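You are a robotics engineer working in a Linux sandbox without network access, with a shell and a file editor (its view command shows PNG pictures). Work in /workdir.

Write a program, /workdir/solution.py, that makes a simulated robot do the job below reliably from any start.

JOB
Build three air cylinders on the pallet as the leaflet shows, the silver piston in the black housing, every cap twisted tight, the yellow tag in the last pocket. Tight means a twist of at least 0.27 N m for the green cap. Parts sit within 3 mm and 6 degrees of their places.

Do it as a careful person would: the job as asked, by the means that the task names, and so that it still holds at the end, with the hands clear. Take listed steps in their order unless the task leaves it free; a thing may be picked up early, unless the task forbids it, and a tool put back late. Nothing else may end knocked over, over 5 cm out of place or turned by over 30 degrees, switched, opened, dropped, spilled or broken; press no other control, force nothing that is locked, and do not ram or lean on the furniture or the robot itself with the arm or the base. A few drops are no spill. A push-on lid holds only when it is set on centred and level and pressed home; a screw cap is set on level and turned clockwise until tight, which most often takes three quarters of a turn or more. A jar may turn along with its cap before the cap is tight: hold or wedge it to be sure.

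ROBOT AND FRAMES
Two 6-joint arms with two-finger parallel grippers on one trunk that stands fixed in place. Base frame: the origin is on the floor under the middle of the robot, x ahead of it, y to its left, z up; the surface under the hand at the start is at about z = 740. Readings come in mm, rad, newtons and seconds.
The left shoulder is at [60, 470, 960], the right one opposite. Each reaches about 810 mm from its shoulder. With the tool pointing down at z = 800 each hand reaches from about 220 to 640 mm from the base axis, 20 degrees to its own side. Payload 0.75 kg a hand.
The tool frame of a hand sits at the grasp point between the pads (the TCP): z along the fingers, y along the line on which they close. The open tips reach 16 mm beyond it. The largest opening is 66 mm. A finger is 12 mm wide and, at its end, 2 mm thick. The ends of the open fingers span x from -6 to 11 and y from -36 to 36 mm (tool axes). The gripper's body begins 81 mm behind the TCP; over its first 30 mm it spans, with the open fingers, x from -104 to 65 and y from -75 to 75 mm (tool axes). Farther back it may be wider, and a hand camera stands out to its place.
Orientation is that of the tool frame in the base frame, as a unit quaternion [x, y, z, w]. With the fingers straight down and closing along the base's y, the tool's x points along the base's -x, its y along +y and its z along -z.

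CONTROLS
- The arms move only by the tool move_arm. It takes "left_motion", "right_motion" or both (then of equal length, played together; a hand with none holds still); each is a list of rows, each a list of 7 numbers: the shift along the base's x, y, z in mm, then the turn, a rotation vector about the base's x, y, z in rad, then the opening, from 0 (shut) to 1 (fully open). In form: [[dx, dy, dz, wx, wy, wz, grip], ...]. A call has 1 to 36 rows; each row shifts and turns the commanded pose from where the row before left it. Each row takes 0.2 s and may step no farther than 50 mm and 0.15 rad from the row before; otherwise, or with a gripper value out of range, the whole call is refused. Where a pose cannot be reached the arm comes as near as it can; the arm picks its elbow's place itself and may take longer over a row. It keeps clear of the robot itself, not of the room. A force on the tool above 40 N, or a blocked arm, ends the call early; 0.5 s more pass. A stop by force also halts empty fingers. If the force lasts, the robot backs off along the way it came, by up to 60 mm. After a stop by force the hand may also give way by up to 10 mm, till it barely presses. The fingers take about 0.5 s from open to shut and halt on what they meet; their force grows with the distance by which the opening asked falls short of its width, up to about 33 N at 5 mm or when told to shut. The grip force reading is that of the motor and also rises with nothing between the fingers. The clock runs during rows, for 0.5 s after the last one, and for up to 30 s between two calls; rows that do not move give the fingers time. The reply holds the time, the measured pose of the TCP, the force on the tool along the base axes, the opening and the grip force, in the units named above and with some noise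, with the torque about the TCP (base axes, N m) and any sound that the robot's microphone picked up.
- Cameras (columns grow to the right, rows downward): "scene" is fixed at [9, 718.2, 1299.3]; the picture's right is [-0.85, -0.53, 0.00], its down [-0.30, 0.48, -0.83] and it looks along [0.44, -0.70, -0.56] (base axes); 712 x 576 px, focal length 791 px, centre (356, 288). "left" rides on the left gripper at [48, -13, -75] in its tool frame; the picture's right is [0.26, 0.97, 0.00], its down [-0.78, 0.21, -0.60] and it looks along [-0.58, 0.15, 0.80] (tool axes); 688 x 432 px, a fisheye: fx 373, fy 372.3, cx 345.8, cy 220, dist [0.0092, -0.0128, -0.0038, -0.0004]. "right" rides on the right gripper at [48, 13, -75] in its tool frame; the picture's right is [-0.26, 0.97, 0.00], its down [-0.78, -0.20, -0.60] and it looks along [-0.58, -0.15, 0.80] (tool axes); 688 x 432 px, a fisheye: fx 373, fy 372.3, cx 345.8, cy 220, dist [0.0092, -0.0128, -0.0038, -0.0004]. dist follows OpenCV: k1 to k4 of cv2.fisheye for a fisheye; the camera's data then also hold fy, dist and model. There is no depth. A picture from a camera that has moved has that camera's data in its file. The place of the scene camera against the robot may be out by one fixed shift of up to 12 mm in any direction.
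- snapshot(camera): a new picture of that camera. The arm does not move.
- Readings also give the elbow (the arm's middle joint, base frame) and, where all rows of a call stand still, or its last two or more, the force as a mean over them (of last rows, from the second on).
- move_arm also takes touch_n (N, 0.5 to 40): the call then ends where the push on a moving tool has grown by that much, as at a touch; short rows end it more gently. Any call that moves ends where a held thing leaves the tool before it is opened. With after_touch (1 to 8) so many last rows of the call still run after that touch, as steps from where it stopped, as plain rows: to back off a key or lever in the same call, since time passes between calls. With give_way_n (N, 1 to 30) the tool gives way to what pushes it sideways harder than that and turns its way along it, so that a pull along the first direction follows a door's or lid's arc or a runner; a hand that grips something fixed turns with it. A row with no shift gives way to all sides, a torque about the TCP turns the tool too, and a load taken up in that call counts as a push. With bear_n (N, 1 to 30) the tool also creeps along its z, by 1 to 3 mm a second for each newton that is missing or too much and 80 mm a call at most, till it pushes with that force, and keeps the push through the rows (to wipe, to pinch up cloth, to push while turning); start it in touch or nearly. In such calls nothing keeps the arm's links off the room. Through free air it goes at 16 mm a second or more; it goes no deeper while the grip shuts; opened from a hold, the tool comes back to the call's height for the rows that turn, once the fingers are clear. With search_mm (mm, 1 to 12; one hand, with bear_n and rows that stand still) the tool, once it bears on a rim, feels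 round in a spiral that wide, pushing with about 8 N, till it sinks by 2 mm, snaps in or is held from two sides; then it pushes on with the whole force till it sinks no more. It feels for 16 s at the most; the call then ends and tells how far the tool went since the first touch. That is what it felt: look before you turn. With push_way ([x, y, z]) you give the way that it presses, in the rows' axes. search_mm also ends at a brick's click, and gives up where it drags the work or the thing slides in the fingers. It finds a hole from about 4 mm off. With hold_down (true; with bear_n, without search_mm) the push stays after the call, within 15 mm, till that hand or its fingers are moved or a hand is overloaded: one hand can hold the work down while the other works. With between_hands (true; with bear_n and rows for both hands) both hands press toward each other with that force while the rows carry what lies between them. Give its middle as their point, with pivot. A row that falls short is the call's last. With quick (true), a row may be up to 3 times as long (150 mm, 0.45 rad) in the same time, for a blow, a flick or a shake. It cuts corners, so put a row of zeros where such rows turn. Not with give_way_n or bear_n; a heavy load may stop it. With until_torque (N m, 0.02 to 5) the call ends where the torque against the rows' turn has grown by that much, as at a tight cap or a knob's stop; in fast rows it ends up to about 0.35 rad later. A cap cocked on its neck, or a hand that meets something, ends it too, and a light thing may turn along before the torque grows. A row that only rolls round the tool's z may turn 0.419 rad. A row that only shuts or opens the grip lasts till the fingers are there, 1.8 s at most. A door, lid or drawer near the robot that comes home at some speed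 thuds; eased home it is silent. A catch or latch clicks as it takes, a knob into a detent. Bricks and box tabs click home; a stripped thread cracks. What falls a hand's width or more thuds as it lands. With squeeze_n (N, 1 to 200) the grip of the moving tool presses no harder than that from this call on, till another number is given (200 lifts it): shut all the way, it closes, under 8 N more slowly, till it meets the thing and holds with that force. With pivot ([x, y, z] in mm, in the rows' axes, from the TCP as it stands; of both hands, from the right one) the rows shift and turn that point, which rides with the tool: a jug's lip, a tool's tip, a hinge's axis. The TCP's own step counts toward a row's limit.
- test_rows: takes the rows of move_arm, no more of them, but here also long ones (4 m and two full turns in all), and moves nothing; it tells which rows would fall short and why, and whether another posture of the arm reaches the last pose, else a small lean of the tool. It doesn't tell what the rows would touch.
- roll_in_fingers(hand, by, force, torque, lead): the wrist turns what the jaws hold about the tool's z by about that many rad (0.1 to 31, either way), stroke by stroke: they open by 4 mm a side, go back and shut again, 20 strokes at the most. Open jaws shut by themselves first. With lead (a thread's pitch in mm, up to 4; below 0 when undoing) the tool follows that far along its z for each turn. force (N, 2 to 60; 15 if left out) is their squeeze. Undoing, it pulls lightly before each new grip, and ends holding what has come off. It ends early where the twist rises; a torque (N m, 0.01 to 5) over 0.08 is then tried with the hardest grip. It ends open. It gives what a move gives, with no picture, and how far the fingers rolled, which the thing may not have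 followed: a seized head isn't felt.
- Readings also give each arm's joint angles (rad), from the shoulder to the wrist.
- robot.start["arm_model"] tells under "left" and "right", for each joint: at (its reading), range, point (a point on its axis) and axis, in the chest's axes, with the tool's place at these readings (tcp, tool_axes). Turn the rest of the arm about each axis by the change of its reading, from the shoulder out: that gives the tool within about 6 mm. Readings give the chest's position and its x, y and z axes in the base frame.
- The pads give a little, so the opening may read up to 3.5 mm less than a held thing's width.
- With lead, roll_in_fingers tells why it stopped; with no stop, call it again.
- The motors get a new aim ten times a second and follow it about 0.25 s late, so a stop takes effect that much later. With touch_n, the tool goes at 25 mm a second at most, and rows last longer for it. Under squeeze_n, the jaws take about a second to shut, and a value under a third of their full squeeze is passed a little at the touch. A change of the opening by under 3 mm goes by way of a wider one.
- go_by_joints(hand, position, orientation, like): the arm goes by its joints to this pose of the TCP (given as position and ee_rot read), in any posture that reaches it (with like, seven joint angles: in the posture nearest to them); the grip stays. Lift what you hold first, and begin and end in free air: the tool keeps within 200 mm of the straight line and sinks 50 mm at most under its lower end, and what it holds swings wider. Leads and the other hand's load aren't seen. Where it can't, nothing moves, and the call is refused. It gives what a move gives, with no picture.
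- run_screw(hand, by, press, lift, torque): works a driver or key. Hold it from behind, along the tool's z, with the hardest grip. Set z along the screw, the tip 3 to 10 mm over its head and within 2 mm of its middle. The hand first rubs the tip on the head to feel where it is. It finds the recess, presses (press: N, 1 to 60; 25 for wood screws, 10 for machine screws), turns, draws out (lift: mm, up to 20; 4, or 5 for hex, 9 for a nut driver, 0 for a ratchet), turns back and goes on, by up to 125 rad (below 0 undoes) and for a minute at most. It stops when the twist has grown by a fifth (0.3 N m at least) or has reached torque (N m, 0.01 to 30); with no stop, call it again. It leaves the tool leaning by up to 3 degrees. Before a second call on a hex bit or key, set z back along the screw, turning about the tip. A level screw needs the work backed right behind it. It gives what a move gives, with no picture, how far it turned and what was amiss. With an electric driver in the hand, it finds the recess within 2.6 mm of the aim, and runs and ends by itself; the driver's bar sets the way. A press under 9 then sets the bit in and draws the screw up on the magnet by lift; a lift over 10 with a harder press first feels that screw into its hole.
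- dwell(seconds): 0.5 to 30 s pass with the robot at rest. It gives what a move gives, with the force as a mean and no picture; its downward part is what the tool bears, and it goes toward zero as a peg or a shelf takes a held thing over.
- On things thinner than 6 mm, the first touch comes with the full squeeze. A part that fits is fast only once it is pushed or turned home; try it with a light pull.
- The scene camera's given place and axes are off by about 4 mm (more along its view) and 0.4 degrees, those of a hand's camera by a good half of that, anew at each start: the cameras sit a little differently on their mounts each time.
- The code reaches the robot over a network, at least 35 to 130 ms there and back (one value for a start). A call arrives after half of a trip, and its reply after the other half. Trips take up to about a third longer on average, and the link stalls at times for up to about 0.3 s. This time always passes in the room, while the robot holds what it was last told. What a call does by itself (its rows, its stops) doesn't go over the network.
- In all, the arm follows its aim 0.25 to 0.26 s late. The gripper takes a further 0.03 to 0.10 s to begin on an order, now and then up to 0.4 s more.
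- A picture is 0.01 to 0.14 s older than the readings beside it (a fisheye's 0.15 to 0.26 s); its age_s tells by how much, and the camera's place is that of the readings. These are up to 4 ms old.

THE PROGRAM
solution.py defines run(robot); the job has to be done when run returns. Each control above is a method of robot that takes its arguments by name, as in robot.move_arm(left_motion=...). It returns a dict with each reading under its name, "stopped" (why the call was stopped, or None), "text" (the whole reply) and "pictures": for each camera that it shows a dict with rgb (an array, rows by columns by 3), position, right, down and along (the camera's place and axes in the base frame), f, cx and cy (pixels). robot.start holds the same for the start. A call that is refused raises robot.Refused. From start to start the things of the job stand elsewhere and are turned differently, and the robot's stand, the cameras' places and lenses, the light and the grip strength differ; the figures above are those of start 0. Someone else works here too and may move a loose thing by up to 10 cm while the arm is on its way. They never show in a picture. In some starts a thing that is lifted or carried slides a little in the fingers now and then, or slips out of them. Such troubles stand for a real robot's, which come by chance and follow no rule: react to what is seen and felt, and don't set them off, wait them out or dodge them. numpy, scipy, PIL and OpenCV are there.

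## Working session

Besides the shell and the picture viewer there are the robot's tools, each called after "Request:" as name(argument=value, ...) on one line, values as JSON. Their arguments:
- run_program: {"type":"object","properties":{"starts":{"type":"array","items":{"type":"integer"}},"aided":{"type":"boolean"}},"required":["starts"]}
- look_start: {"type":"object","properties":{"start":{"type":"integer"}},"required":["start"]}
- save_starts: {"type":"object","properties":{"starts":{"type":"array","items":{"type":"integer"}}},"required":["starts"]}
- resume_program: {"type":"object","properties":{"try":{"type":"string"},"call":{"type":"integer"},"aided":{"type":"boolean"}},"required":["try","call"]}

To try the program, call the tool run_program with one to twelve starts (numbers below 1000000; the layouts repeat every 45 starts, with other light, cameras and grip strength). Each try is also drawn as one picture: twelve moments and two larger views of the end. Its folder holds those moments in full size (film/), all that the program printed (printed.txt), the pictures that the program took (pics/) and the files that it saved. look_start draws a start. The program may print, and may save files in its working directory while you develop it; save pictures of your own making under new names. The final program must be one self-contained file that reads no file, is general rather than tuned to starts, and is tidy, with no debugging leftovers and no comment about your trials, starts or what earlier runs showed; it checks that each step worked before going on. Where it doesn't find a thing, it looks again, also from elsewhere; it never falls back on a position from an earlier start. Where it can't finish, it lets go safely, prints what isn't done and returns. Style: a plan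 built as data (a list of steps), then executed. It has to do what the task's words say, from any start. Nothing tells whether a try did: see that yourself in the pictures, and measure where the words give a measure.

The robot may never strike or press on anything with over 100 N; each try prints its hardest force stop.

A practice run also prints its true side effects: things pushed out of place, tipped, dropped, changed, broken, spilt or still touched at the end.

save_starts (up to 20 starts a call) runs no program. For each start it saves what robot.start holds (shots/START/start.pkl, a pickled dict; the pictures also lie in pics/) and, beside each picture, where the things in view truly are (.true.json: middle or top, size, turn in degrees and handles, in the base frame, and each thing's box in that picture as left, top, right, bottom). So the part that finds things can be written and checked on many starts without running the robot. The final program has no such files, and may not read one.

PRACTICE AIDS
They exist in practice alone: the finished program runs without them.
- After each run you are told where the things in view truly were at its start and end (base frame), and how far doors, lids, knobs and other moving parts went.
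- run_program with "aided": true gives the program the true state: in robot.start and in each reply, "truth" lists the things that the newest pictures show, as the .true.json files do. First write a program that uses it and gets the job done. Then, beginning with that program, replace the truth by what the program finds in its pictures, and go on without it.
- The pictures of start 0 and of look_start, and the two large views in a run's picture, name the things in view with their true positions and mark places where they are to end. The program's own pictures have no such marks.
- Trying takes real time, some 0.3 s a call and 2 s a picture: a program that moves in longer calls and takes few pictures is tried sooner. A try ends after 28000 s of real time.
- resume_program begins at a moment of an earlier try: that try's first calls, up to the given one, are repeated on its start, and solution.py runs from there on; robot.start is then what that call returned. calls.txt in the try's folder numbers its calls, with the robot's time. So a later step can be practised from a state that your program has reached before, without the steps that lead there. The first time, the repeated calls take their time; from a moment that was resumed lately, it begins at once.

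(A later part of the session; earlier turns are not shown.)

```bash
cd /workdir && cat src/d_pallet.py src/e_parts.py src/f_room.py
```

```text
# ---------------------------------------------------------------------------- the pallet

TABLE, PALLET_TOP, POCKET_DEPTH = 740.0, 775.0, 4.0
POCKET_RADIUS, POCKET_X, POCKET_Y = 20.68, 59.42, 35.03
LABEL_Y, LABEL_HALF = -47.95, (25.1, 6.6)

# The leaflet's pockets, as seen from the pallet's label.
POCKETS = {"back left": (-POCKET_X, POCKET_Y), "back right": (POCKET_X, POCKET_Y),
           "front right": (POCKET_X, -POCKET_Y), "front left": (-POCKET_X, -POCKET_Y)}


def pallet_outline(pockets, label=True):
    x, y = LABEL_HALF
    edges = [circle(POCKET_RADIUS, 0, LIGHT, POCKETS[name], 40) for name in pockets]
    for side in (1, -1) if label else ():
        edges.append(line([-x, LABEL_Y + side * y, 0.7], [x, LABEL_Y + side * y, 0.7], [0, -side, 0], LIGHT, 14))
        edges.append(line([side * x, LABEL_Y - y, 0.7], [side * x, LABEL_Y + y, 0.7], [-side, 0, 0], LIGHT, 5))
    return np.concatenate(edges)


class Calibration:
    """A Kalman filter that learns both arms' errors and the pallet's pose from views of the pallet.

    An arm has lasting errors in its joints and seat, and passing ones that change with its posture.
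    """

    LASTING = np.r_[np.array([1.0, 0.6, 0.6, 2.5, 1.0, 4.0]) * DEG, 2.0, 2.0, 3.0, [0.3 * DEG] * 3]
    PASSING = np.array([0.05, 0.06, 0.09, 0.15, 0.15, 0.15]) * DEG
    ONE_VIEW = spread(0.15, 0.15, 0.15, 0.001, 0.001, 0.001)

    def __init__(self, arms):
        self.arms = arms
        self.slots = {arm.name: 3 + 18 * k + np.arange(18) for k, arm in enumerate(arms)}
        self.joints = {arm.name: arm.joints for arm in arms}
        self.state = np.zeros(39)
        self.covariance = spread(1, 1, 1, *self.LASTING, *self.PASSING, *self.LASTING, *self.PASSING)

    @property
    def pallet(self):
        return pose([*self.state[:2], PALLET_TOP], rot_z(self.state[2]))

    def set_pallet(self, frame, shift, swing):
        self.state[:3] = frame[0, 3], frame[1, 3], yaw_of(frame)
        self.covariance[:3], self.covariance[:, :3] = 0, 0
        self.loosen_pallet(shift, swing)

    def loosen_pallet(self, shift, swing):
        self.covariance[:3, :3] += spread(shift, shift, swing)

    def errors(self, arm, state):
        own = state[self.slots[arm.name]]
        return np.r_[own[:6] + own[12:], own[6:12]]

    def follow(self, view):
        """Lets the passing errors fade by how far the joints have gone since the arm's last view."""
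        arm = view.arm
        slots = self.slots[arm.name][12:]
        kept = np.ones(39)
        kept[slots] = np.exp(-abs(view.joints - self.joints[arm.name]) / 0.6)
        self.joints[arm.name] = view.joints
        self.state *= kept
        self.covariance *= np.outer(kept, kept)
        self.covariance[slots, slots] += self.PASSING ** 2 * (1 - kept[slots] ** 2)
        arm.errors = self.errors(arm, self.state)
        arm.place(view)

    def forget_passing(self, views):
        """Places these views anew by the lasting errors alone."""
        for arm in self.arms:
            slots = self.slots[arm.name][12:]
            self.state[slots], self.covariance[slots], self.covariance[:, slots] = 0, 0, 0
            self.covariance[slots, slots] = self.PASSING ** 2
            arm.errors = self.errors(arm, self.state)
        for view in views:
            view.arm.place(view)

    def seen_pallet(self, view, state):
        """Where the pallet would show in the view if this state were the true one."""
        truly = view.arm.correction(view.joints, self.errors(view.arm, state))
        return view.arm.correction(view.joints) @ inverse(truly) @ pose([*state[:2], PALLET_TOP], rot_z(state[2]))

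    def doubt(self, view):
        """How the pallet's pose in the view depends on the state, and how uncertain it is."""
        slopes = np.stack([twist_between(self.pallet, self.seen_pallet(view, self.state + 1e-5 * axis)) / 1e-5
                           for axis in np.eye(39)], 1)
        lever = np.eye(6)
        lever[:3, 3:] = np.cross(np.eye(3), self.pallet[:3, 3] - view.read[:3, 3]).T
        return slopes, slopes @ self.covariance @ slopes.T + lever @ self.ONE_VIEW @ lever.T

    def learn(self, view, outline, start=None, least=30):
        """Fits the pallet in the view and takes the result in. Returns the fit, or None if it is poor."""
        slopes, doubt = self.doubt(view)
        blur = np.sqrt(np.trace(doubt[:3, :3])) * view.pixels_per_mm(self.pallet[:3, 3])
        reaches = [reach for reach in (14, 9, 6) if reach < 4 * blur and (start is None or reach < 10)] + [4, 3, 2.5]
        fit = fit_outline([view], lambda eye: outline, self.pallet, doubt, reaches, start=start)
        if fit.matched < least or fit.share < 0.5:
            return None
        gain = self.covariance @ slopes.T @ np.linalg.inv(doubt)
        state = self.state
        for _ in range(3):
            state = self.state + gain @ (twist_between(self.seen_pallet(view, state), fit.frame)
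                                         + slopes @ (state - self.state))
        self.state = state
        self.covariance -= gain @ (doubt - fit.covariance) @ gain.T
        for arm in self.arms:
            arm.errors = self.errors(arm, self.state)
        view.arm.place(view)
        return fit


# The table as a map, with a cell every 1.5 mm.
CELL, MAP_CORNER = 1.5, np.array([150.0, -420.0])
MAP = MAP_CORNER + CELL * np.stack(np.meshgrid(np.arange(380), np.arange(620), indexing="ij"), -1)


def mapped(view, image, height):
    """The view's image laid on the map at this height, and the cells that it shows from near enough."""
    places = np.dstack([MAP, np.zeros(MAP.shape[:2]) + height])
    pixels = view.project(places)
    return sample(image, pixels), view.shows(pixels) & (norm(places - view.eye) < 2 * (view.eye[2] - height) + 40)


def pocket_map(view):
    """For each cell, from 0 to 1: how much it looks like the middle of a pocket, a ring round a plain floor."""
    grey, shown = mapped(view, np.log(view.colour.mean(2) + 0.05), PALLET_TOP)
    slope = np.dstack(np.gradient(grey)) * shown[..., None]
    around = CELL * np.stack(np.mgrid[-16:17, -16:17], -1)
    ring, floor = np.exp(-(norm(around) - POCKET_RADIUS) ** 2), 1.0 * (norm(around) < 14)
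    rough = cv2.filter2D(norm(slope), -1, floor / floor.sum())
    slope /= (norm(slope) + 0.02)[..., None]
    rim = sum(cv2.filter2D(slope[..., k], -1, unit(around)[..., k] * ring / ring.sum()) for k in (0, 1))
    return np.clip(rim / 0.3 - 1, 0, 1) * np.clip(2 - rough / 0.02, 0, 1)


def spot_pallet(views, blur, expected=None):
    """How many pockets fit the views at best, and the pallet's pose for that, up to half a turn."""
    pockets = 0
    for view in views:
        away = CELL * np.minimum(cv2.distanceTransform(np.uint8(pocket_map(view) < 0.3), cv2.DIST_L2, 5), 50)
        pockets = pockets + np.exp(-(away / blur) ** 2)
    pockets = np.sqrt(pockets)
    yaws, scales, near = np.arange(0, 180, 3) * DEG, [1.0], True
    if expected is not None:
        yaws, scales = yaw_of(expected) + np.arange(-14, 15, 2) * DEG, np.arange(0.91, 1.1, 0.03)
        near = norm(MAP - expected[:2, 3]) < 50
    best = 0.0, None
    for yaw, scale in itertools.product(yaws, scales):
        steps = np.round(np.array(list(POCKETS.values())) @ rot_z(yaw)[:2, :2].T * scale / CELL).astype(int)
        score = near * sum(np.roll(pockets, -step, (0, 1)) for step in steps)
        if score.max() > best[0]:
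            seen = np.r_[MAP[score == score.max()][0], PALLET_TOP]
            best = score.max(), pose(views[0].eye + (seen - views[0].eye) / scale, rot_z(yaw))
    return best


def print_on_label(views, pallet):
    """How strongly the views are patterned where this pose puts the pallet's label."""
    patch = np.mgrid[-22:22.1, LABEL_Y - 5:LABEL_Y + 5.1, 0.7:1].reshape(3, -1).T
    contrasts = []
    for view in views:
        pixels = view.project(carry(pallet, patch))
        if view.shows(pixels).mean() > 0.7:
            grey = sample(view.colour, pixels[view.shows(pixels)]).mean(1)
            contrasts.append(grey.std() / grey.mean())
    return np.median(contrasts) if contrasts else 0.1

# ---------------------------------------------------------------------------- the parts
# A part's frame has its origin in the middle of its foot and its z along its axis.

RADIUS, HOUSING_HEIGHT, TUBE_HEIGHT, CAP_HEIGHT, CAP_PLATE = 19.9, 25.0, 23.0, 8.0, 3.6
CYLINDER_HEIGHT, THIRD = 28.8, 120 * DEG
COIL_RADIUS, COIL_PITCH, WIRE_RADIUS = 6.75, 3.9, 0.62
REDDISH, GREENISH = Colour(red=(0.6, 9)), Colour(red=(-9, -0.5), blue=(-9, -0.15))
YELLOWISH, BRONZED = Colour(red=(-0.1, 0.35), blue=(-9, -0.6)), Colour(red=(0.08, 0.9), blue=(-1.6, -0.06))
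BLACK, GREY = Colour(red=(-0.45, 0.2), light=(0, 0.33)), Colour((-0.28, 0.05), (-0.08, 0.26), (0.3, 9))
TEAL = Colour((-0.7, -0.3), (0.04, 0.35), (0.3, 0.8))


def housing_outline(eye, bore, shine, contrast):
    """The rim's inner edge, the tube's top and, if it stands out, the silhouette."""
    edges = [circle(16.9, HOUSING_HEIGHT, shine), circle(12.35, TUBE_HEIGHT, -shine, count=36),
             circle(bore, TUBE_HEIGHT, shine, count=36)] if eye[2] > HOUSING_HEIGHT + 0.4 * norm(eye[:2]) else []
    return np.concatenate(edges + [drum(eye, RADIUS, 0, HOUSING_HEIGHT, contrast, 60 if contrast.any() else 30)])


def piston_outline(eye, radius, contrast):
    """The silhouette; on a piston that hardly stands out, also the seal, the rod's end and its hole."""
    head, rod = drum(eye, radius, 0, 3, contrast, 36), drum(eye, 3.6, 3, 21, contrast, 16)
    if contrast.any():
        return np.concatenate([head[~crosses(eye, head, 4.1, 3, 21)], rod[~crosses(eye, rod, radius + 0.5, 0, 3)]])
    if eye[2] < 3:
        rod = rod[~crosses(eye, rod, radius + 0.5, 0, 3)]
    else:
        head = head[~crosses(eye, head, 4.1, 3, 21)]
    seal = np.concatenate([circle(radius, 0.8, LIGHT, count=30), circle(radius, 2.2, LIGHT, count=30)])
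    faces = seal[:, 2] @ unit(eye) > 0.3
    seal[:, 2] = np.sign(seal[:, 0, 2:] - 1.5) * UP
    return np.concatenate([head, rod, seal[faces]] + [circle(1.5, 21, LIGHT, count=8)] * int(unit(eye)[2] > 0.6))


@functools.lru_cache(None)
def spring_wire():
    """Points of the wire, and its direction there: four turns between two closed ends."""
    turns = np.linspace(-1, 5, 270)
    wire = np.stack([COIL_RADIUS * np.cos(2 * np.pi * turns), COIL_RADIUS * np.sin(2 * np.pi * turns),
                     0.7 + COIL_PITCH * np.clip(turns, 0, 4)], 1)
    return wire, unit(np.gradient(wire, axis=0))


def spring_outline(eye):
    """The edges of the wire where no other turn covers them, or the silhouette from where it is too fine to see."""
    if norm(eye) > 195:
        return drum(eye, 7.2, 0.5, 16.5, -BRONZE, 30)
    whole = spring_wire()[0]
    wire, along = (rows[::2] for rows in spring_wire())
    across = unit(np.cross(along, eye - wire))
    edges = np.concatenate([np.stack([wire + WIRE_RADIUS * side * across, along, side * across, 0 * wire - BRONZE], 1)
                            for side in (1, -1)])
    nearest = (unit(edges[:, 0] + 0.5 * edges[:, 2] - eye) @ unit(whole - eye).T).max(1)
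    return edges[np.arccos(np.minimum(nearest, 1)) * norm(eye - whole.mean(0)) > WIRE_RADIUS + 0.35]


def cap_outline(eye, top=CAP_HEIGHT):
    return drum(eye, RADIUS - 0.1, top - CAP_PLATE, top, -GREEN, 72)


def cylinder_outline(eye):
    return cap_outline(eye, CYLINDER_HEIGHT)


def tag_outline(eye):
    rings = [circle(radius + 0.65 * side, 18, side * YELLOW, count=24) for radius in (9.7, 13.7) for side in (1, -1)]
    return np.concatenate([drum(eye, RADIUS, 0, 18, -YELLOW, 60)] + rings * int(eye[2] > 40))


def ring(radius, height, count=16):
    return circle(radius, height, ANY, count=count)[:, 0]


@dataclass(frozen=True, eq=False)
class Kind:
    """A kind of part."""
    name: str
    colour: Colour
    skin: np.ndarray  # points at which it shows that colour
    outline: callable
    profile: tuple  # radius and height of the rims on which it can rest
    grip_depth: float  # how far under its top the tips take it
    mouth: float = 0.0  # how high over the pallet its foot is as it enters its place,
    seat: float = -POCKET_DEPTH  # and once it is in
    drop: float = 0.0  # how far above its seat the fingers have to let it go
    lying_tilt: float = None
    rights_itself: float = 0.0  # from up to this tilt
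    lying_grips: tuple = ()  # how it can be taken when it lies: how far from its foot, how wide and how far askew
    phases: int = 1  # in how many turns about its axis it looks different
    least_score: float = 0.4
    crown: np.ndarray = None  # the points that still show once it is inside a housing

    @property
    def height(self):
        return self.profile[-1][1]

    @property
    def radius(self):
        return max(radius for radius, _ in self.profile)

    @property
    def width(self):
        return 2 * self.profile[-1][0]

    def middle(self, frame):
        return carry(frame, UP * self.height / 2)

    def depth_under(self, axes):
        """How far the part reaches below its origin when it is turned this way."""
        return max(radius * norm(axes[2, :2]) - height * axes[2, 2] for radius, height in self.profile)

    def resting(self, axes, place, level):
        """The part's frame when it rests on the level with its middle over the place."""
        return pose([*(place[:2] - axes[:2, 2] * self.height / 2), level + self.depth_under(axes)], axes)

    def off_upright(self, axes):
        """The tilt from standing; a part that lies level can stand on either end."""
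        tilt = tilt_of(axes)
        return min(tilt, np.pi - tilt) if self.lying_tilt == 90 * DEG else tilt

    def attitudes(self):
        """The ways in which it may stand or lie."""
        spins = [rot_z(2 * np.pi * k / self.phases) for k in range(self.phases)]
        if self.lying_tilt is None:
            return spins
        headings = np.arange(0, 180 if self.lying_tilt == 90 * DEG else 360, 15) * DEG
        return spins + [rot_z(heading) @ rot_y(self.lying_tilt) @ spin for heading in headings for spin in spins]


def housing(name, colour, bore, shine, contrast):
    outline = functools.partial(housing_outline, bore=bore, shine=shine, contrast=contrast)
    return Kind(name, colour, ring(18.4, 24), outline, ((RADIUS, 0), (RADIUS, HOUSING_HEIGHT)), grip_depth=11)


def piston(name, colour, radius, contrast, least_score):
    outline = functools.partial(piston_outline, radius=radius, contrast=contrast)
    return Kind(name, colour, np.r_[ring(radius - 2, 3, 8), ring(1, 10, 4), ring(1, 16, 4)], outline,
                ((radius, 0), (radius, 3), (3.6, 21)), grip_depth=7, mouth=19, seat=-1, drop=10,
                lying_tilt=np.pi / 2 + np.arctan2(radius - 3.6, 18), rights_itself=30 * DEG,
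                lying_grips=((13.5, 7.2, 0), (1.5, 2 * radius, 0), (10.5, 21.5, 90 * DEG)), least_score=least_score,
                crown=ring(2.4, 21))


RED_HOUSING = housing("red housing", REDDISH, 10.5, np.array([1.0, 0, 0]), -RED)
BLACK_HOUSING = housing("black housing", BLACK, 8.5, LIGHT, LIGHT)
SILVER_HOUSING = housing("silver housing", GREY, 10.5, LIGHT, ANY)
BLACK_PISTON = piston("black piston", BLACK, 9.5, LIGHT, least_score=0.4)
SILVER_PISTON = piston("silver piston", GREY, 7.5, ANY, least_score=0.22)
SPRING = Kind("spring", BRONZED, spring_wire()[0][::9], spring_outline, ((7.5, 0), (7.5, 17)), grip_depth=6,
              mouth=20, seat=2.5, drop=10, lying_tilt=90 * DEG, rights_itself=21 * DEG, lying_grips=((8.5, 15, 0), (8.5, 17, 90 * DEG)),
              phases=6, least_score=0.2, crown=ring(COIL_RADIUS, 16.4))
CAP = Kind("green cap", GREENISH, ring(9, CAP_HEIGHT), cap_outline,
           ((16.4, 0), (RADIUS, CAP_HEIGHT - CAP_PLATE), (RADIUS, CAP_HEIGHT)), grip_depth=3.8, mouth=21, seat=16.8)
TAG = Kind("yellow tag", YELLOWISH, ring(17, 18), tag_outline, ((RADIUS, 0), (RADIUS, 18)), grip_depth=8)
CYLINDER = Kind("cylinder", GREENISH, ring(9, CYLINDER_HEIGHT), cylinder_outline,
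                ((RADIUS, 0), (RADIUS, CYLINDER_HEIGHT)), grip_depth=10)


@dataclass(eq=False)
class Part:
    kind: Kind
    frame: np.ndarray
    level: float
    score: float = 1.0

    @property
    def middle(self):
        return self.kind.middle(self.frame)

    @property
    def upright(self):
        return tilt_of(self.frame) < 30 * DEG


def refit(view, kind, frame, shift, lift, tilt, reaches=(4, 3, 2.5)):
    """Fits the part's outline near this frame, from which it may be off by about so much."""
    covariance, axis = spread(shift, shift, lift, tilt, tilt, 0.12 * norm(frame[:2, 2]) + 0.001), frame[:3, 2]
    covariance[3:, 3:] += np.outer(axis, axis) * 0.4 ** 2 * (kind.phases > 1)
    return fit_outline([view], kind.outline, frame, covariance, reaches)


def turn_of_marks(view, frame, radius, height, half_width):
    """The yaw, up to a third of a turn, of three light marks on this circle of the frame, and how clear they are."""
    angles = np.arange(360) * DEG
    centre = carry(frame, UP * height)
    level = np.stack([np.cos(angles), np.sin(angles), -(frame[0, 2] * np.cos(angles) + frame[1, 2] * np.sin(angles))], 1)
    pixels = view.project(centre + radius * level)
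    light, shown = np.log(sample(view.colour, pixels)[:, 0] + 0.05), 1.0 * view.shows(pixels)

    def mean_about(half):
        total, count = (ndimage.uniform_filter1d(row, 2 * half + 1, mode="wrap") for row in (light * shown, shown))
        return total / np.maximum(count, 1e-3)

    clear = (shown * (mean_about(half_width) - mean_about(3 * half_width))).reshape(3, 120).sum(0)
    return angles[np.argmax(clear)], clear.max()


def best_frame(views, kind, frames, reach):
    """Of these frames, each shifted by up to reach mm, the one that the views bear out best, and its score."""
    step = max(reach / 16, 1.2 / max(view.pixels_per_mm(frames[0][:3, 3]) for view in views))
    ticks = step * np.arange(-np.ceil(reach / step), np.ceil(reach / step) + 1)
    shifts = np.array([(x, y, 0) for x in ticks for y in ticks])
    best = -1.0, frames[0]
    for frame in frames:
        total, weight = 0, 0.3
        for view in views:
            scores, share = outline_scores(view, kind.outline, frame, shifts)
            pixels = view.project(carry(frame, kind.skin))
            pixels = pixels[view.shows(pixels)] + view.drift(frame[:3, 3], shifts)
            if pixels.size:
                scores *= np.minimum(kind.colour.covers(sample(view.colour, pixels)).mean(1) / 0.8, 1)
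            if len(views) > 1:
                scores = cv2.blur(cv2.dilate(scores.reshape(len(ticks), -1), np.ones((4, 4))), (2, 2)).ravel()
            total, weight = total + scores * share ** 2, weight + share ** 2
        if total.max() / weight > best[0]:
            best = total.max() / weight, shifted(frame, shifts[np.argmax(total)])
    return best
# ---------------------------------------------------------------------------- room to move

def box_corners(x, y, z):
    return np.array(list(itertools.product(x, y, z)), float)


def along_edges(corners, step):
    """Points along the edges of the convex body with these corners."""
    edges = {tuple(sorted(pair)) for face in ConvexHull(corners).simplices for pair in itertools.combinations(face, 2)}
    return np.concatenate([np.linspace(corners[a], corners[b], int(2 + norm(corners[a] - corners[b]) / step))
                           for a, b in edges])


@functools.lru_cache(None)
def hand_points(side, opening):
    """Points on the fingers, their seats, the rail, the motor, both cameras and the wrist, in the tool's frame."""
    seat = box_corners((-20, 20), (0, 28), (-78, -58))
    fingers = [along_edges(body, step) for part, step in ((FINGER_BODY, 4), (FINGER_ROOT, 10), (seat, 16))
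               for body in on_both_fingers(part, opening)]
    rail = np.r_[box_corners((-18, 18), (-75, 75), (-101, -78)), box_corners((-33, 33), (-30, 30), (-101, -78))]
    bodies = [rail, box_corners((-60, 15), (-16, 16), (-137, -100)), box_corners((-110, -58), (-25, 25), (-142, -100)),
              box_corners((30, 65), (-24 * side, -2 * side), (-96, -73)), box_corners((-35, 35), (-35, 35), (-230, -140))]
    return np.unique(np.concatenate(fingers + [along_edges(body, 16) for body in bodies]).round(1), axis=0)


@dataclass
class Block:
    """Something that stands in the way: an upright box with rounded corners, or a cylinder."""
    centre: np.ndarray
    top: float
    radius: float = 0.0
    half: tuple = (0.0, 0.0)
    yaw: float = 0.0

    @property
    def row(self):
        return [*self.centre[:2], *self.half, self.yaw, self.radius, self.top]

    def aside(self, points):
        """How far each point lies beside it."""
        return beside(points, *self.row[:-1])


def beside(points, x, y, half_x, half_y, yaw, radius):
    local = (points[..., 0] - x + 1j * (points[..., 1] - y)) * np.exp(-1j * yaw)
    along, across = abs(local.real) - half_x, abs(local.imag) - half_y
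    return np.hypot(np.maximum(along, 0), np.maximum(across, 0)) + np.minimum(np.maximum(along, across), 0) - radius


def distances(points, blocks):
    """The distance of each point from each of the blocks, which are given as rows."""
    aside, above = beside(points[:, None], *blocks.T[:-1]), points[:, 2:] - blocks[:, -1]
    return np.hypot(np.maximum(aside, 0), np.maximum(above, 0)) + np.minimum(np.maximum(aside, above), 0)
```

```bash
cd /workdir && cat src/g_survey.py src/h_bench.py
```

```text
# ---------------------------------------------------------------------------- making out the bench

LEAFLET_LEAN, LEAFLET_LENGTH, LEAFLET_TOP = 26.8 * DEG, 297.0, 1010.0
PALLET_HALF, HOLDER_TOP, PEG_TOP = (86.0, 64.0), 754.0, 761.0
TRUNK = Block(np.zeros(2), 850.0, half=(170.0, 400.0))


def find_leaflet(views, pallet):
    """The frame of the leaflet's board, x across it and y up it: the plane on which its print looks alike in all views."""
    prints = []
    for view in views:
        grey = np.log(view.colour.mean(2) + 0.05)
        detail = cv2.GaussianBlur(grey, (0, 0), 3) - cv2.GaussianBlur(grey, (0, 0), 9)
        prints.append(np.tanh(detail / 0.1) * cv2.erode(np.uint8(view.free), np.ones((21, 21))))
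    board = np.mgrid[-240:241:8, 20:170:8, 0:1].reshape(3, -1).T

    def frame(distance, yaw):
        return pose([pallet[0, 3] + distance, pallet[1, 3], TABLE],
                    rot_z(yaw) @ rot_y(LEAFLET_LEAN - np.pi / 2) @ rot_z(-np.pi / 2))

    def likeness(guess):
        pixels = [view.project(carry(frame(*guess), board)) for view in views]
        seen = np.array([sample(image, at) * view.shows(at) for view, image, at in zip(views, prints, pixels)])
        return np.sum(seen.sum(0) ** 2 - (seen ** 2).sum(0))

    distance, yaw = max(itertools.product(np.arange(60, 300, 8), np.arange(-20, 21, 4) * DEG), key=likeness)
    return frame(*max(itertools.product(distance + np.arange(-6, 7, 2), yaw + np.arange(-3, 4) * DEG), key=likeness))


def colour_map(views, colours, height):
    """For each cell, the share of the views in which it has one of these colours."""
    votes, count = 0, 0
    for view in views:
        covered, shown = mapped(view, np.float32(sum(colour.covers(view.colour) for colour in colours) > 0), height)
        votes, count = votes + covered * shown, count + shown
    return votes / np.maximum(count, 1)


def disc(radius):
    return cv2.getStructuringElement(cv2.MORPH_ELLIPSE, (int(2 * radius / CELL) | 1,) * 2)


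def find_holders(views):
    """The teal holders."""
    teal = cv2.morphologyEx(np.uint8(colour_map(views, [TEAL, GREENISH], HOLDER_TOP) > 0.45), cv2.MORPH_CLOSE, disc(18))
    teal = cv2.morphologyEx(teal, cv2.MORPH_OPEN, disc(12))
    holders = []
    for contour in cv2.findContours(teal, cv2.RETR_EXTERNAL, cv2.CHAIN_APPROX_NONE)[0]:
        centre, size, angle = cv2.minAreaRect(np.float32(MAP[contour[:, 0, 1], contour[:, 0, 0]]))
        if 35 < min(size) < 80 and max(size) > 90:
            holders.append(Block(np.array(centre), HOLDER_TOP, half=np.array(size) / 2, yaw=angle * DEG))
    return holders


def find_cloth(views):
    """Blocks that cover any red thing that is larger than a housing."""
    red = cv2.morphologyEx(np.uint8(colour_map(views, [REDDISH], 770) > 0.4), cv2.MORPH_CLOSE, disc(8))
    red = cv2.morphologyEx(red, cv2.MORPH_OPEN, disc(32))
    inward = CELL * cv2.distanceTransform(red, cv2.DIST_L2, 5)[::20, ::20]
    return [Block(place, TABLE + min(80, 40 + depth), 22) for place, depth in zip(MAP[::20, ::20][inward > 0], inward[inward > 0])]


def likely_places(views, kind, heights, allowed, count):
    """Places on the map where edges of all directions meet the kind's colour, the likeliest first."""
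    blur = (0, 0), (0.5 * kind.radius + 2) / CELL
    total, weight = 0, 0.5
    for view in views:
        colours, shown = mapped(view, view.colour, heights + kind.height / 2)
        slope = np.dstack(np.gradient(np.log(colours[..., 2 if kind is SPRING else 1] + 0.05)))
        slope = slope / (norm(slope) + 0.04)[..., None] * cv2.erode(np.uint8(shown), np.ones((3, 3)))[..., None]
        slope = slope[..., 0] + 1j * slope[..., 1]
        edges, straight = cv2.GaussianBlur(abs(slope) ** 2, *blur), slope ** 2
        knots = edges - np.hypot(cv2.GaussianBlur(straight.real, *blur), cv2.GaussianBlur(straight.imag, *blur))
        total = total + knots * cv2.GaussianBlur(np.float32(kind.colour.covers(colours) & shown), *blur)
        weight = weight + cv2.GaussianBlur(np.float32(shown), *blur) ** 2
    cue = allowed * total / weight
    peaks = (cue == cv2.dilate(cue, disc(kind.radius))) & (cue > max(0.02, 0.12 * cue.max()))
    return MAP[peaks][np.argsort(-cue[peaks])][:count]


# Where each hand takes the pictures of a survey: x, y to its own side, heading to its own side and lean in degrees.
SURVEY = {"left": [(250, 280, -15, -10), (380, 280, -5, -10), (500, 220, -45, -5), (400, 100, -10, -10), (250, 110, 5, -10)],
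          "right": [(250, 210, -15, -10), (380, 210, -5, -10), (500, 150, -45, -5), (400, 40, -10, -10), (250, 50, 5, -10)]}
SURVEY_HEIGHT, TRAVEL_HEIGHT, LOOKOUT_HEIGHT = 940.0, 838.0, 812.0


class Bench:
    """The robot's two arms and all that is known about the things in front of it."""

    def __init__(self, robot, kinds):
        self.arms = [Arm(robot, "right"), Arm(robot, "left")]
        self.arms[0].other, self.arms[1].other = self.arms[::-1]
        self.calibration = Calibration(self.arms)
        self.wanted = list(kinds)
        self.loose, self.holders, self.cloth = [], [], []
        self.filled = {pocket: [] for pocket in POCKETS}
        self.ledges = {pocket: (0.0, 0.0) for pocket in POCKETS}  # how clearly they were seen, and their yaw on the pallet
        self.leaflet = self.area = None
        self.parked, self.misses, self.failures = set(), [], []

    # ---- room

    @property
    def pallet(self):
        return self.calibration.pallet

    @property
    def pallet_block(self):
        return Block(self.pallet[:3, 3], PALLET_TOP, half=PALLET_HALF, yaw=yaw_of(self.pallet))

    def pocket(self, name):
        return carry(self.pallet, [*POCKETS[name], 0])

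    def gaps(self, pocket):
        """The yaw of the gaps between the ledges of the housing in this pocket, up to a third of a turn."""
        return yaw_of(self.pallet) + self.ledges[pocket][1] + THIRD / 2

    def top_in(self, pocket):
        return PALLET_TOP + max([kind.seat + kind.height for kind in self.filled[pocket]], default=0)

    def blocks(self, but=()):
        """All that is in the way, but for these parts and for what stands in these pockets."""
        blocks = [TRUNK, self.pallet_block, *self.holders, *self.cloth]
        blocks += [Block(holder.centre, PEG_TOP, 4, np.where(holder.half > 40, holder.half - 15, 0), holder.yaw)
                   for holder in self.holders]
        blocks += [Block(self.pocket(name), self.top_in(name), RADIUS) for name in POCKETS
                   if self.filled[name] and name not in but]
        for part in self.loose:
            if part not in but:
                size = part.kind.radius if part.upright else np.hypot(part.kind.radius, part.kind.height / 2)
                blocks.append(Block(part.middle, 2 * part.middle[2] - part.level + 4 * (not part.upright), size + 1))
        return np.array([block.row for block in blocks])

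    def clearance(self, arm, tool, opening, blocks):
        """How near the hand comes to anything, less an allowance that grows toward its wrist."""
        local = hand_points(arm.side, round(opening))
        points, behind = carry(tool, local), TIP[2] - local[:, 2]
        room = np.maximum((points - self.leaflet[:3, 3]) @ self.leaflet[:3, 2], points[:, 2] - LEAFLET_TOP) - 4
        room = np.where(behind > 35, np.minimum(room, points[:, 2] - TABLE), room)
        near = blocks[distances(points[::8], blocks).min(0) < 50]
        if len(near):
            low = points[:, 2] < near[:, -1].max() + 15
            room[low] = np.minimum(room[low], distances(points[low], near).min(1))
        return np.min(room - np.minimum(0.05 * behind, 5))

    def free_spots(self, part, count=9):
        """Places on the bare table, well apart, at which this part can be set down."""
        cells = MAP[::6, ::6].reshape(-1, 2)
        room = beside(cells[:, None], *self.blocks([part]).T[:-1]).min(1)
        room = np.minimum(room, -(cells - self.leaflet[:2, 3]) @ unit(self.leaflet[:2, 1]) - 15) - part.kind.radius
        room[(cells @ self.area[:, :2].T + self.area[:, 2]).max(1) > 0] = 0
        liking = np.where(room > 12, np.minimum(room, 50) - 0.04 * norm(cells - [350, 0]), -np.inf)
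        spots = []
        while len(spots) < count and liking.max() > -np.inf:
            spots.append(np.r_[cells[np.argmax(liking)], TABLE])
            liking[norm(cells - spots[-1][:2]) < 55] = -np.inf
        return spots

    # ---- getting about

    def travel(self, arm, goal, rest=1, alone=True):
        """Takes the hand up, over everything and down to the goal, once the other hand is out of the way."""
        if alone:
            self.park(arm.other)
        self.parked.discard(arm)
        for height, bow in ((0, 0), (30, 30), (70, 70)):
            up, across, down = arm.route(goal, TRAVEL_HEIGHT + height, bow)
            if self.leaflet is None or all(self.clearance(arm, arm.forward(joints), 66, np.array([TRUNK.row])) > 4 for joints in across):
                break
        path = [arm.backward(arm.read)]
        for joints in up + across + down:
            if abs(joints - path[-1]).max() > 1e-4:
                path.append(joints)
        if path[1:]:
            arm.follow(path[1:], rest)

    def park(self, arm):
        if arm not in self.parked:
            self.travel(arm, pose([270, 400 * arm.side, 1000], tool_axes(-15 * DEG * arm.side, 0)), rest=0, alone=False)
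            self.parked.add(arm)

    # ---- looking

    def look(self, arm):
        view = arm.look()
        self.calibration.follow(view)
        return view

    def see_pallet(self, view, least=30):
        """Corrects the pallet's pose and the arm's errors by what the view shows of the pallet."""
        bare = copy.copy(view)
        for name in POCKETS:
            if self.filled[name]:
                bare.hide(self.pocket(name) + np.r_[ring(RADIUS, 0), ring(RADIUS, self.top_in(name) - PALLET_TOP)], 3)
        fit = self.calibration.learn(bare, pallet_outline([name for name in POCKETS if not self.filled[name]]), least=least)
        view.camera = bare.camera
        return fit

    def sits(self, view, kind, pocket):
        """Whether the view shows the part in its place. Also notes how the ledges of a housing stand."""
        bare, outer = copy.copy(view), self.filled[pocket][0] if kind.drop else kind
        bare.hide(self.pocket(pocket) + np.r_[ring(RADIUS, 0), ring(RADIUS, CYLINDER_HEIGHT)], 3)
        self.calibration.loosen_pallet(0.5, 0.3 * DEG)
        seen = self.see_pallet(bare)
        view.camera = bare.camera
        expected = pose(self.pocket(pocket) + outer.seat * UP)
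        fit = refit(view, outer, expected, 1.5, 1.5, 0.03, (9, 6, 4, 3, 2.5))
        off, coloured = twist_between(expected, fit.frame), 1.0
        if kind.drop:
            shifts = np.mgrid[-2.5:2.6:0.5, -2.5:2.6:0.5, 0:1].reshape(3, -1).T
            crown = view.project(carry(fit.frame, kind.crown + UP * (kind.seat - outer.seat)))
            coloured = kind.colour.covers(sample(view.colour, crown + view.drift(fit.frame[:3, 3], shifts))).mean(1).max()
        if outer.height == HOUSING_HEIGHT:
            yaw, clear = turn_of_marks(view, fit.frame, 16.3, HOUSING_HEIGHT, 11)
            self.ledges[pocket] = max(self.ledges[pocket], (clear, yaw - yaw_of(self.pallet)))
        dev.log(dev.n(), ' check', kind.name, seen and (seen.matched, seen.shown), fit.matched, fit.shown, off * [1, 1, 1, 57, 57, 57], '%.2f' % coloured, dev.near(expected[:3, 3], 35))  #DBG
        dev.keep('check', view, kind=kind.name, outer=outer.name, expected=expected, frame=fit.frame)  #DBG
        return fit.share > 0.4 and norm(off[:3]) < (3 if seen else 4.5) and norm(off[3:]) < 4.5 * DEG and coloured > 0.7

    def overhead(self, arm, pocket):
        """A pose from which the hand's camera looks steeply into the pocket."""
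        target = self.pocket(pocket) + UP * (LOOKOUT_HEIGHT + 25 - PALLET_TOP)
        tools = [pose(target - axes @ [20, 0, TIP[2]], axes) for axes in
                 (tool_axes(arm.bearing(target) + swing * DEG, lean * DEG) for swing in (0, -30, 30) for lean in (10, 20, 30))]
        return min(tools, key=arm.strain)

    def vantage(self, view, swing):
        """A pose from which the hand that took this view sees the most of the pallet."""
        arm, probe, centre = view.arm, copy.copy(view), self.pallet[:3, 3]
        points = carry(self.pallet, pallet_outline(POCKETS)[:, 0])
        heading = arm.bearing(centre) + swing

        def worth(tool):
            probe.camera = tool @ arm.mount
            if tool[0, 3] < 235 or arm.strain(tool) > 8:
                return -1
            return probe.shows(probe.project(points), 25).mean() * (probe.eye - centre)[2] / norm(probe.eye - centre) ** 1.5

        return max((pose([*(centre - back * rot_z(heading)[:, 0])[:2], height], tool_axes(heading, lean * DEG))
                    for back in range(20, 280, 20) for height in (880, 910) for lean in (-10, 0, 10, 20)), key=worth)

    def find_pallet(self, views):
        """Finds the pallet in the views, then looks at it closely with each hand. Returns these further views."""
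        score, guess = spot_pallet(views, 18)
        if score < 3:
            raise Setback("the pallet is not to be seen")
        self.calibration.set_pallet(guess, 15, 5 * DEG)
        closer = []
        for arm in self.arms[::-1]:
            for swing in (25, -25, 0, 45):
                self.travel(arm, self.vantage(next(view for view in views if view.arm is arm), swing * DEG))
                view = self.look(arm)
                score, start = spot_pallet([view], 4, self.pallet)
                if score > 1.5 and self.calibration.learn(view, pallet_outline(POCKETS, label=False), start):
                    closer.append(view)
                dev.log('vantage', arm.name, score, len(closer), self.calibration.state[:3])  #DBG
                if sum(view.arm is arm for view in closer) == 2:
                    break
            else:
                raise Setback(f"the {arm.name} hand does not make out the pallet")
        for view in views + closer:
            view.arm.place(view)
        turned = self.pallet @ pose([0, 0, 0], rot_z(np.pi))
        if print_on_label(views + closer, turned) > print_on_label(views + closer, self.pallet):
            self.calibration.state[2] += np.pi
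        return closer

    def overviews(self):
        """Pictures of the whole table by both hands, from other places each time that a part has been missed."""
        views, offset = [], 22 * rot_z(2.4 * len(self.misses))[:2, 0] * bool(self.misses)
        for arm in self.arms:
            arm.want_opening(MAX_OPENING)
            for x, y, heading, lean in SURVEY[arm.name]:
                self.travel(arm, pose([x + offset[0], arm.side * y + offset[1], SURVEY_HEIGHT],
                                      tool_axes(arm.side * heading * DEG, lean * DEG)))
                views.append(arm.look())
        return views

    def settle(self, views, closer=()):
        """Learns from the views what they show of the pallet, and places them all by what is then known."""
        for view in views:
            self.calibration.follow(view)
            self.see_pallet(view, least=40)
        self.calibration.forget_passing([*views, *closer])

    def note_parts(self, views, kinds):
        """Notes anew where the parts of these kinds lie. What has been missed at a close look counts for less."""
        for view in views:
            view.hide(carry(self.leaflet, box_corners((-320, 320), (0, LEAFLET_LENGTH), (0, 1))), 2)
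        self.loose = [part for part in self.loose if part.kind not in kinds]
        for kind in sorted(set(kinds), key=lambda kind: (-kind.radius, -kind.least_score, kind.name)):
            parts = self.search(views, kind, self.wanted.count(kind) + 5)
            for part in parts:
                part.score *= 0.6 ** sum(miss.kind is kind and norm(miss.middle - part.middle) < 12 for miss in self.misses if miss)
            self.loose += sorted(parts, key=lambda part: -part.score)[:self.wanted.count(kind)]
        dev.log('loose', *[f'\n  {p.kind.name} {p.middle} tilt {tilt_of(p.frame) / DEG:.0f} {p.score:.2f}' for p in self.loose if p.kind in kinds])  #DBG

    def survey(self):
        """Makes out the fingers, the pallet, the leaflet, the holders and the parts."""
        views = self.overviews()
        for arm in self.arms:
            arm.find_fingers([view for view in views if view.arm is arm])
        closer = self.find_pallet(views)
        self.settle(views, closer)
        views += closer
        self.leaflet = find_leaflet(views, self.pallet)
        for view in views:
            view.hide(carry(self.leaflet, box_corners((-320, 320), (0, LEAFLET_LENGTH), (0, 1))), 2)
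        self.holders, self.cloth = find_holders(views), find_cloth(views)
        self.note_parts(views, self.wanted)
        self.area = ConvexHull([part.middle[:2] for part in self.loose if part.score > 0.4]
                               + list(carry(self.pallet, ring(100, 0))[:, :2])).equations

    def look_again(self, kind, missed):
        """Looks over the table for the parts of this kind, after one was not where it was thought to be."""
        self.misses.append(missed)
        views = self.overviews()
        self.calibration.loosen_pallet(1, 0.5 * DEG)
        self.settle(views)
        self.note_parts(views, [kind])

    def levels_at(self, place, kind):
        """The heights on which a part near this place may rest."""
        off_holder = min([holder.aside(place) for holder in self.holders], default=99)
        off_pallet = self.pallet_block.aside(place)
        return ([TABLE] * int(off_holder > -10 and off_pallet > -12) + [PALLET_TOP] * int(off_pallet < 3)
                + [PEG_TOP if kind is CAP else HOLDER_TOP] * int(off_holder < 4))

    def search(self, views, kind, count, within=None):
        """The parts of this kind that the views show, the surest first, where no other thing is known to be."""
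        heights, allowed = np.full(MAP.shape[:2], TABLE), (MAP - self.leaflet[:2, 3]) @ self.leaflet[:2, 1] < 0
        for block in self.holders + [self.pallet_block]:
            heights[block.aside(MAP) < 0] = block.top
        taken = [Block(self.pocket(name), 0, RADIUS + 4) for name in POCKETS if self.filled[name]]
        taken += [Block(part.middle, 0, part.kind.radius + 3) for part in self.loose
                  if part.kind is not kind and part.score > 0.4]
        allowed &= TRUNK.aside(MAP) > 8
        if within is not None:
            allowed &= within.aside(MAP) < 0
        for block in taken:
            allowed &= block.aside(MAP) > 0
        found = []
        for place in likely_places(views, kind, heights, allowed, count):
            levels = self.levels_at(place, kind)
            spot = np.r_[place, levels[0] + kind.height / 2]
            near = sorted((view for view in views if view.shows(view.project(spot), 8)
                           and norm(spot - view.eye) < 2 * (view.eye - spot)[2]), key=lambda view: norm(spot - view.eye))[:4]
            if near:
                attitudes = kind.attitudes()[::1 if len(views) == 1 else kind.phases]
                score, frame, level = max(((*best_frame(near, kind, [kind.resting(axes, place, level) for axes in attitudes],
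                                                        4 if kind is SPRING else 11), level) for level in levels),
                                          key=lambda result: result[0])
                part = Part(kind, frame, level, score)
                if score > kind.least_score and all(block.aside(part.middle) > 0 for block in taken):
                    found.append(part)
        found.sort(key=lambda part: -part.score)
        return [part for k, part in enumerate(found)
                if all(norm(part.middle - other.middle) > 1.7 * kind.radius for other in found[:k])]
```

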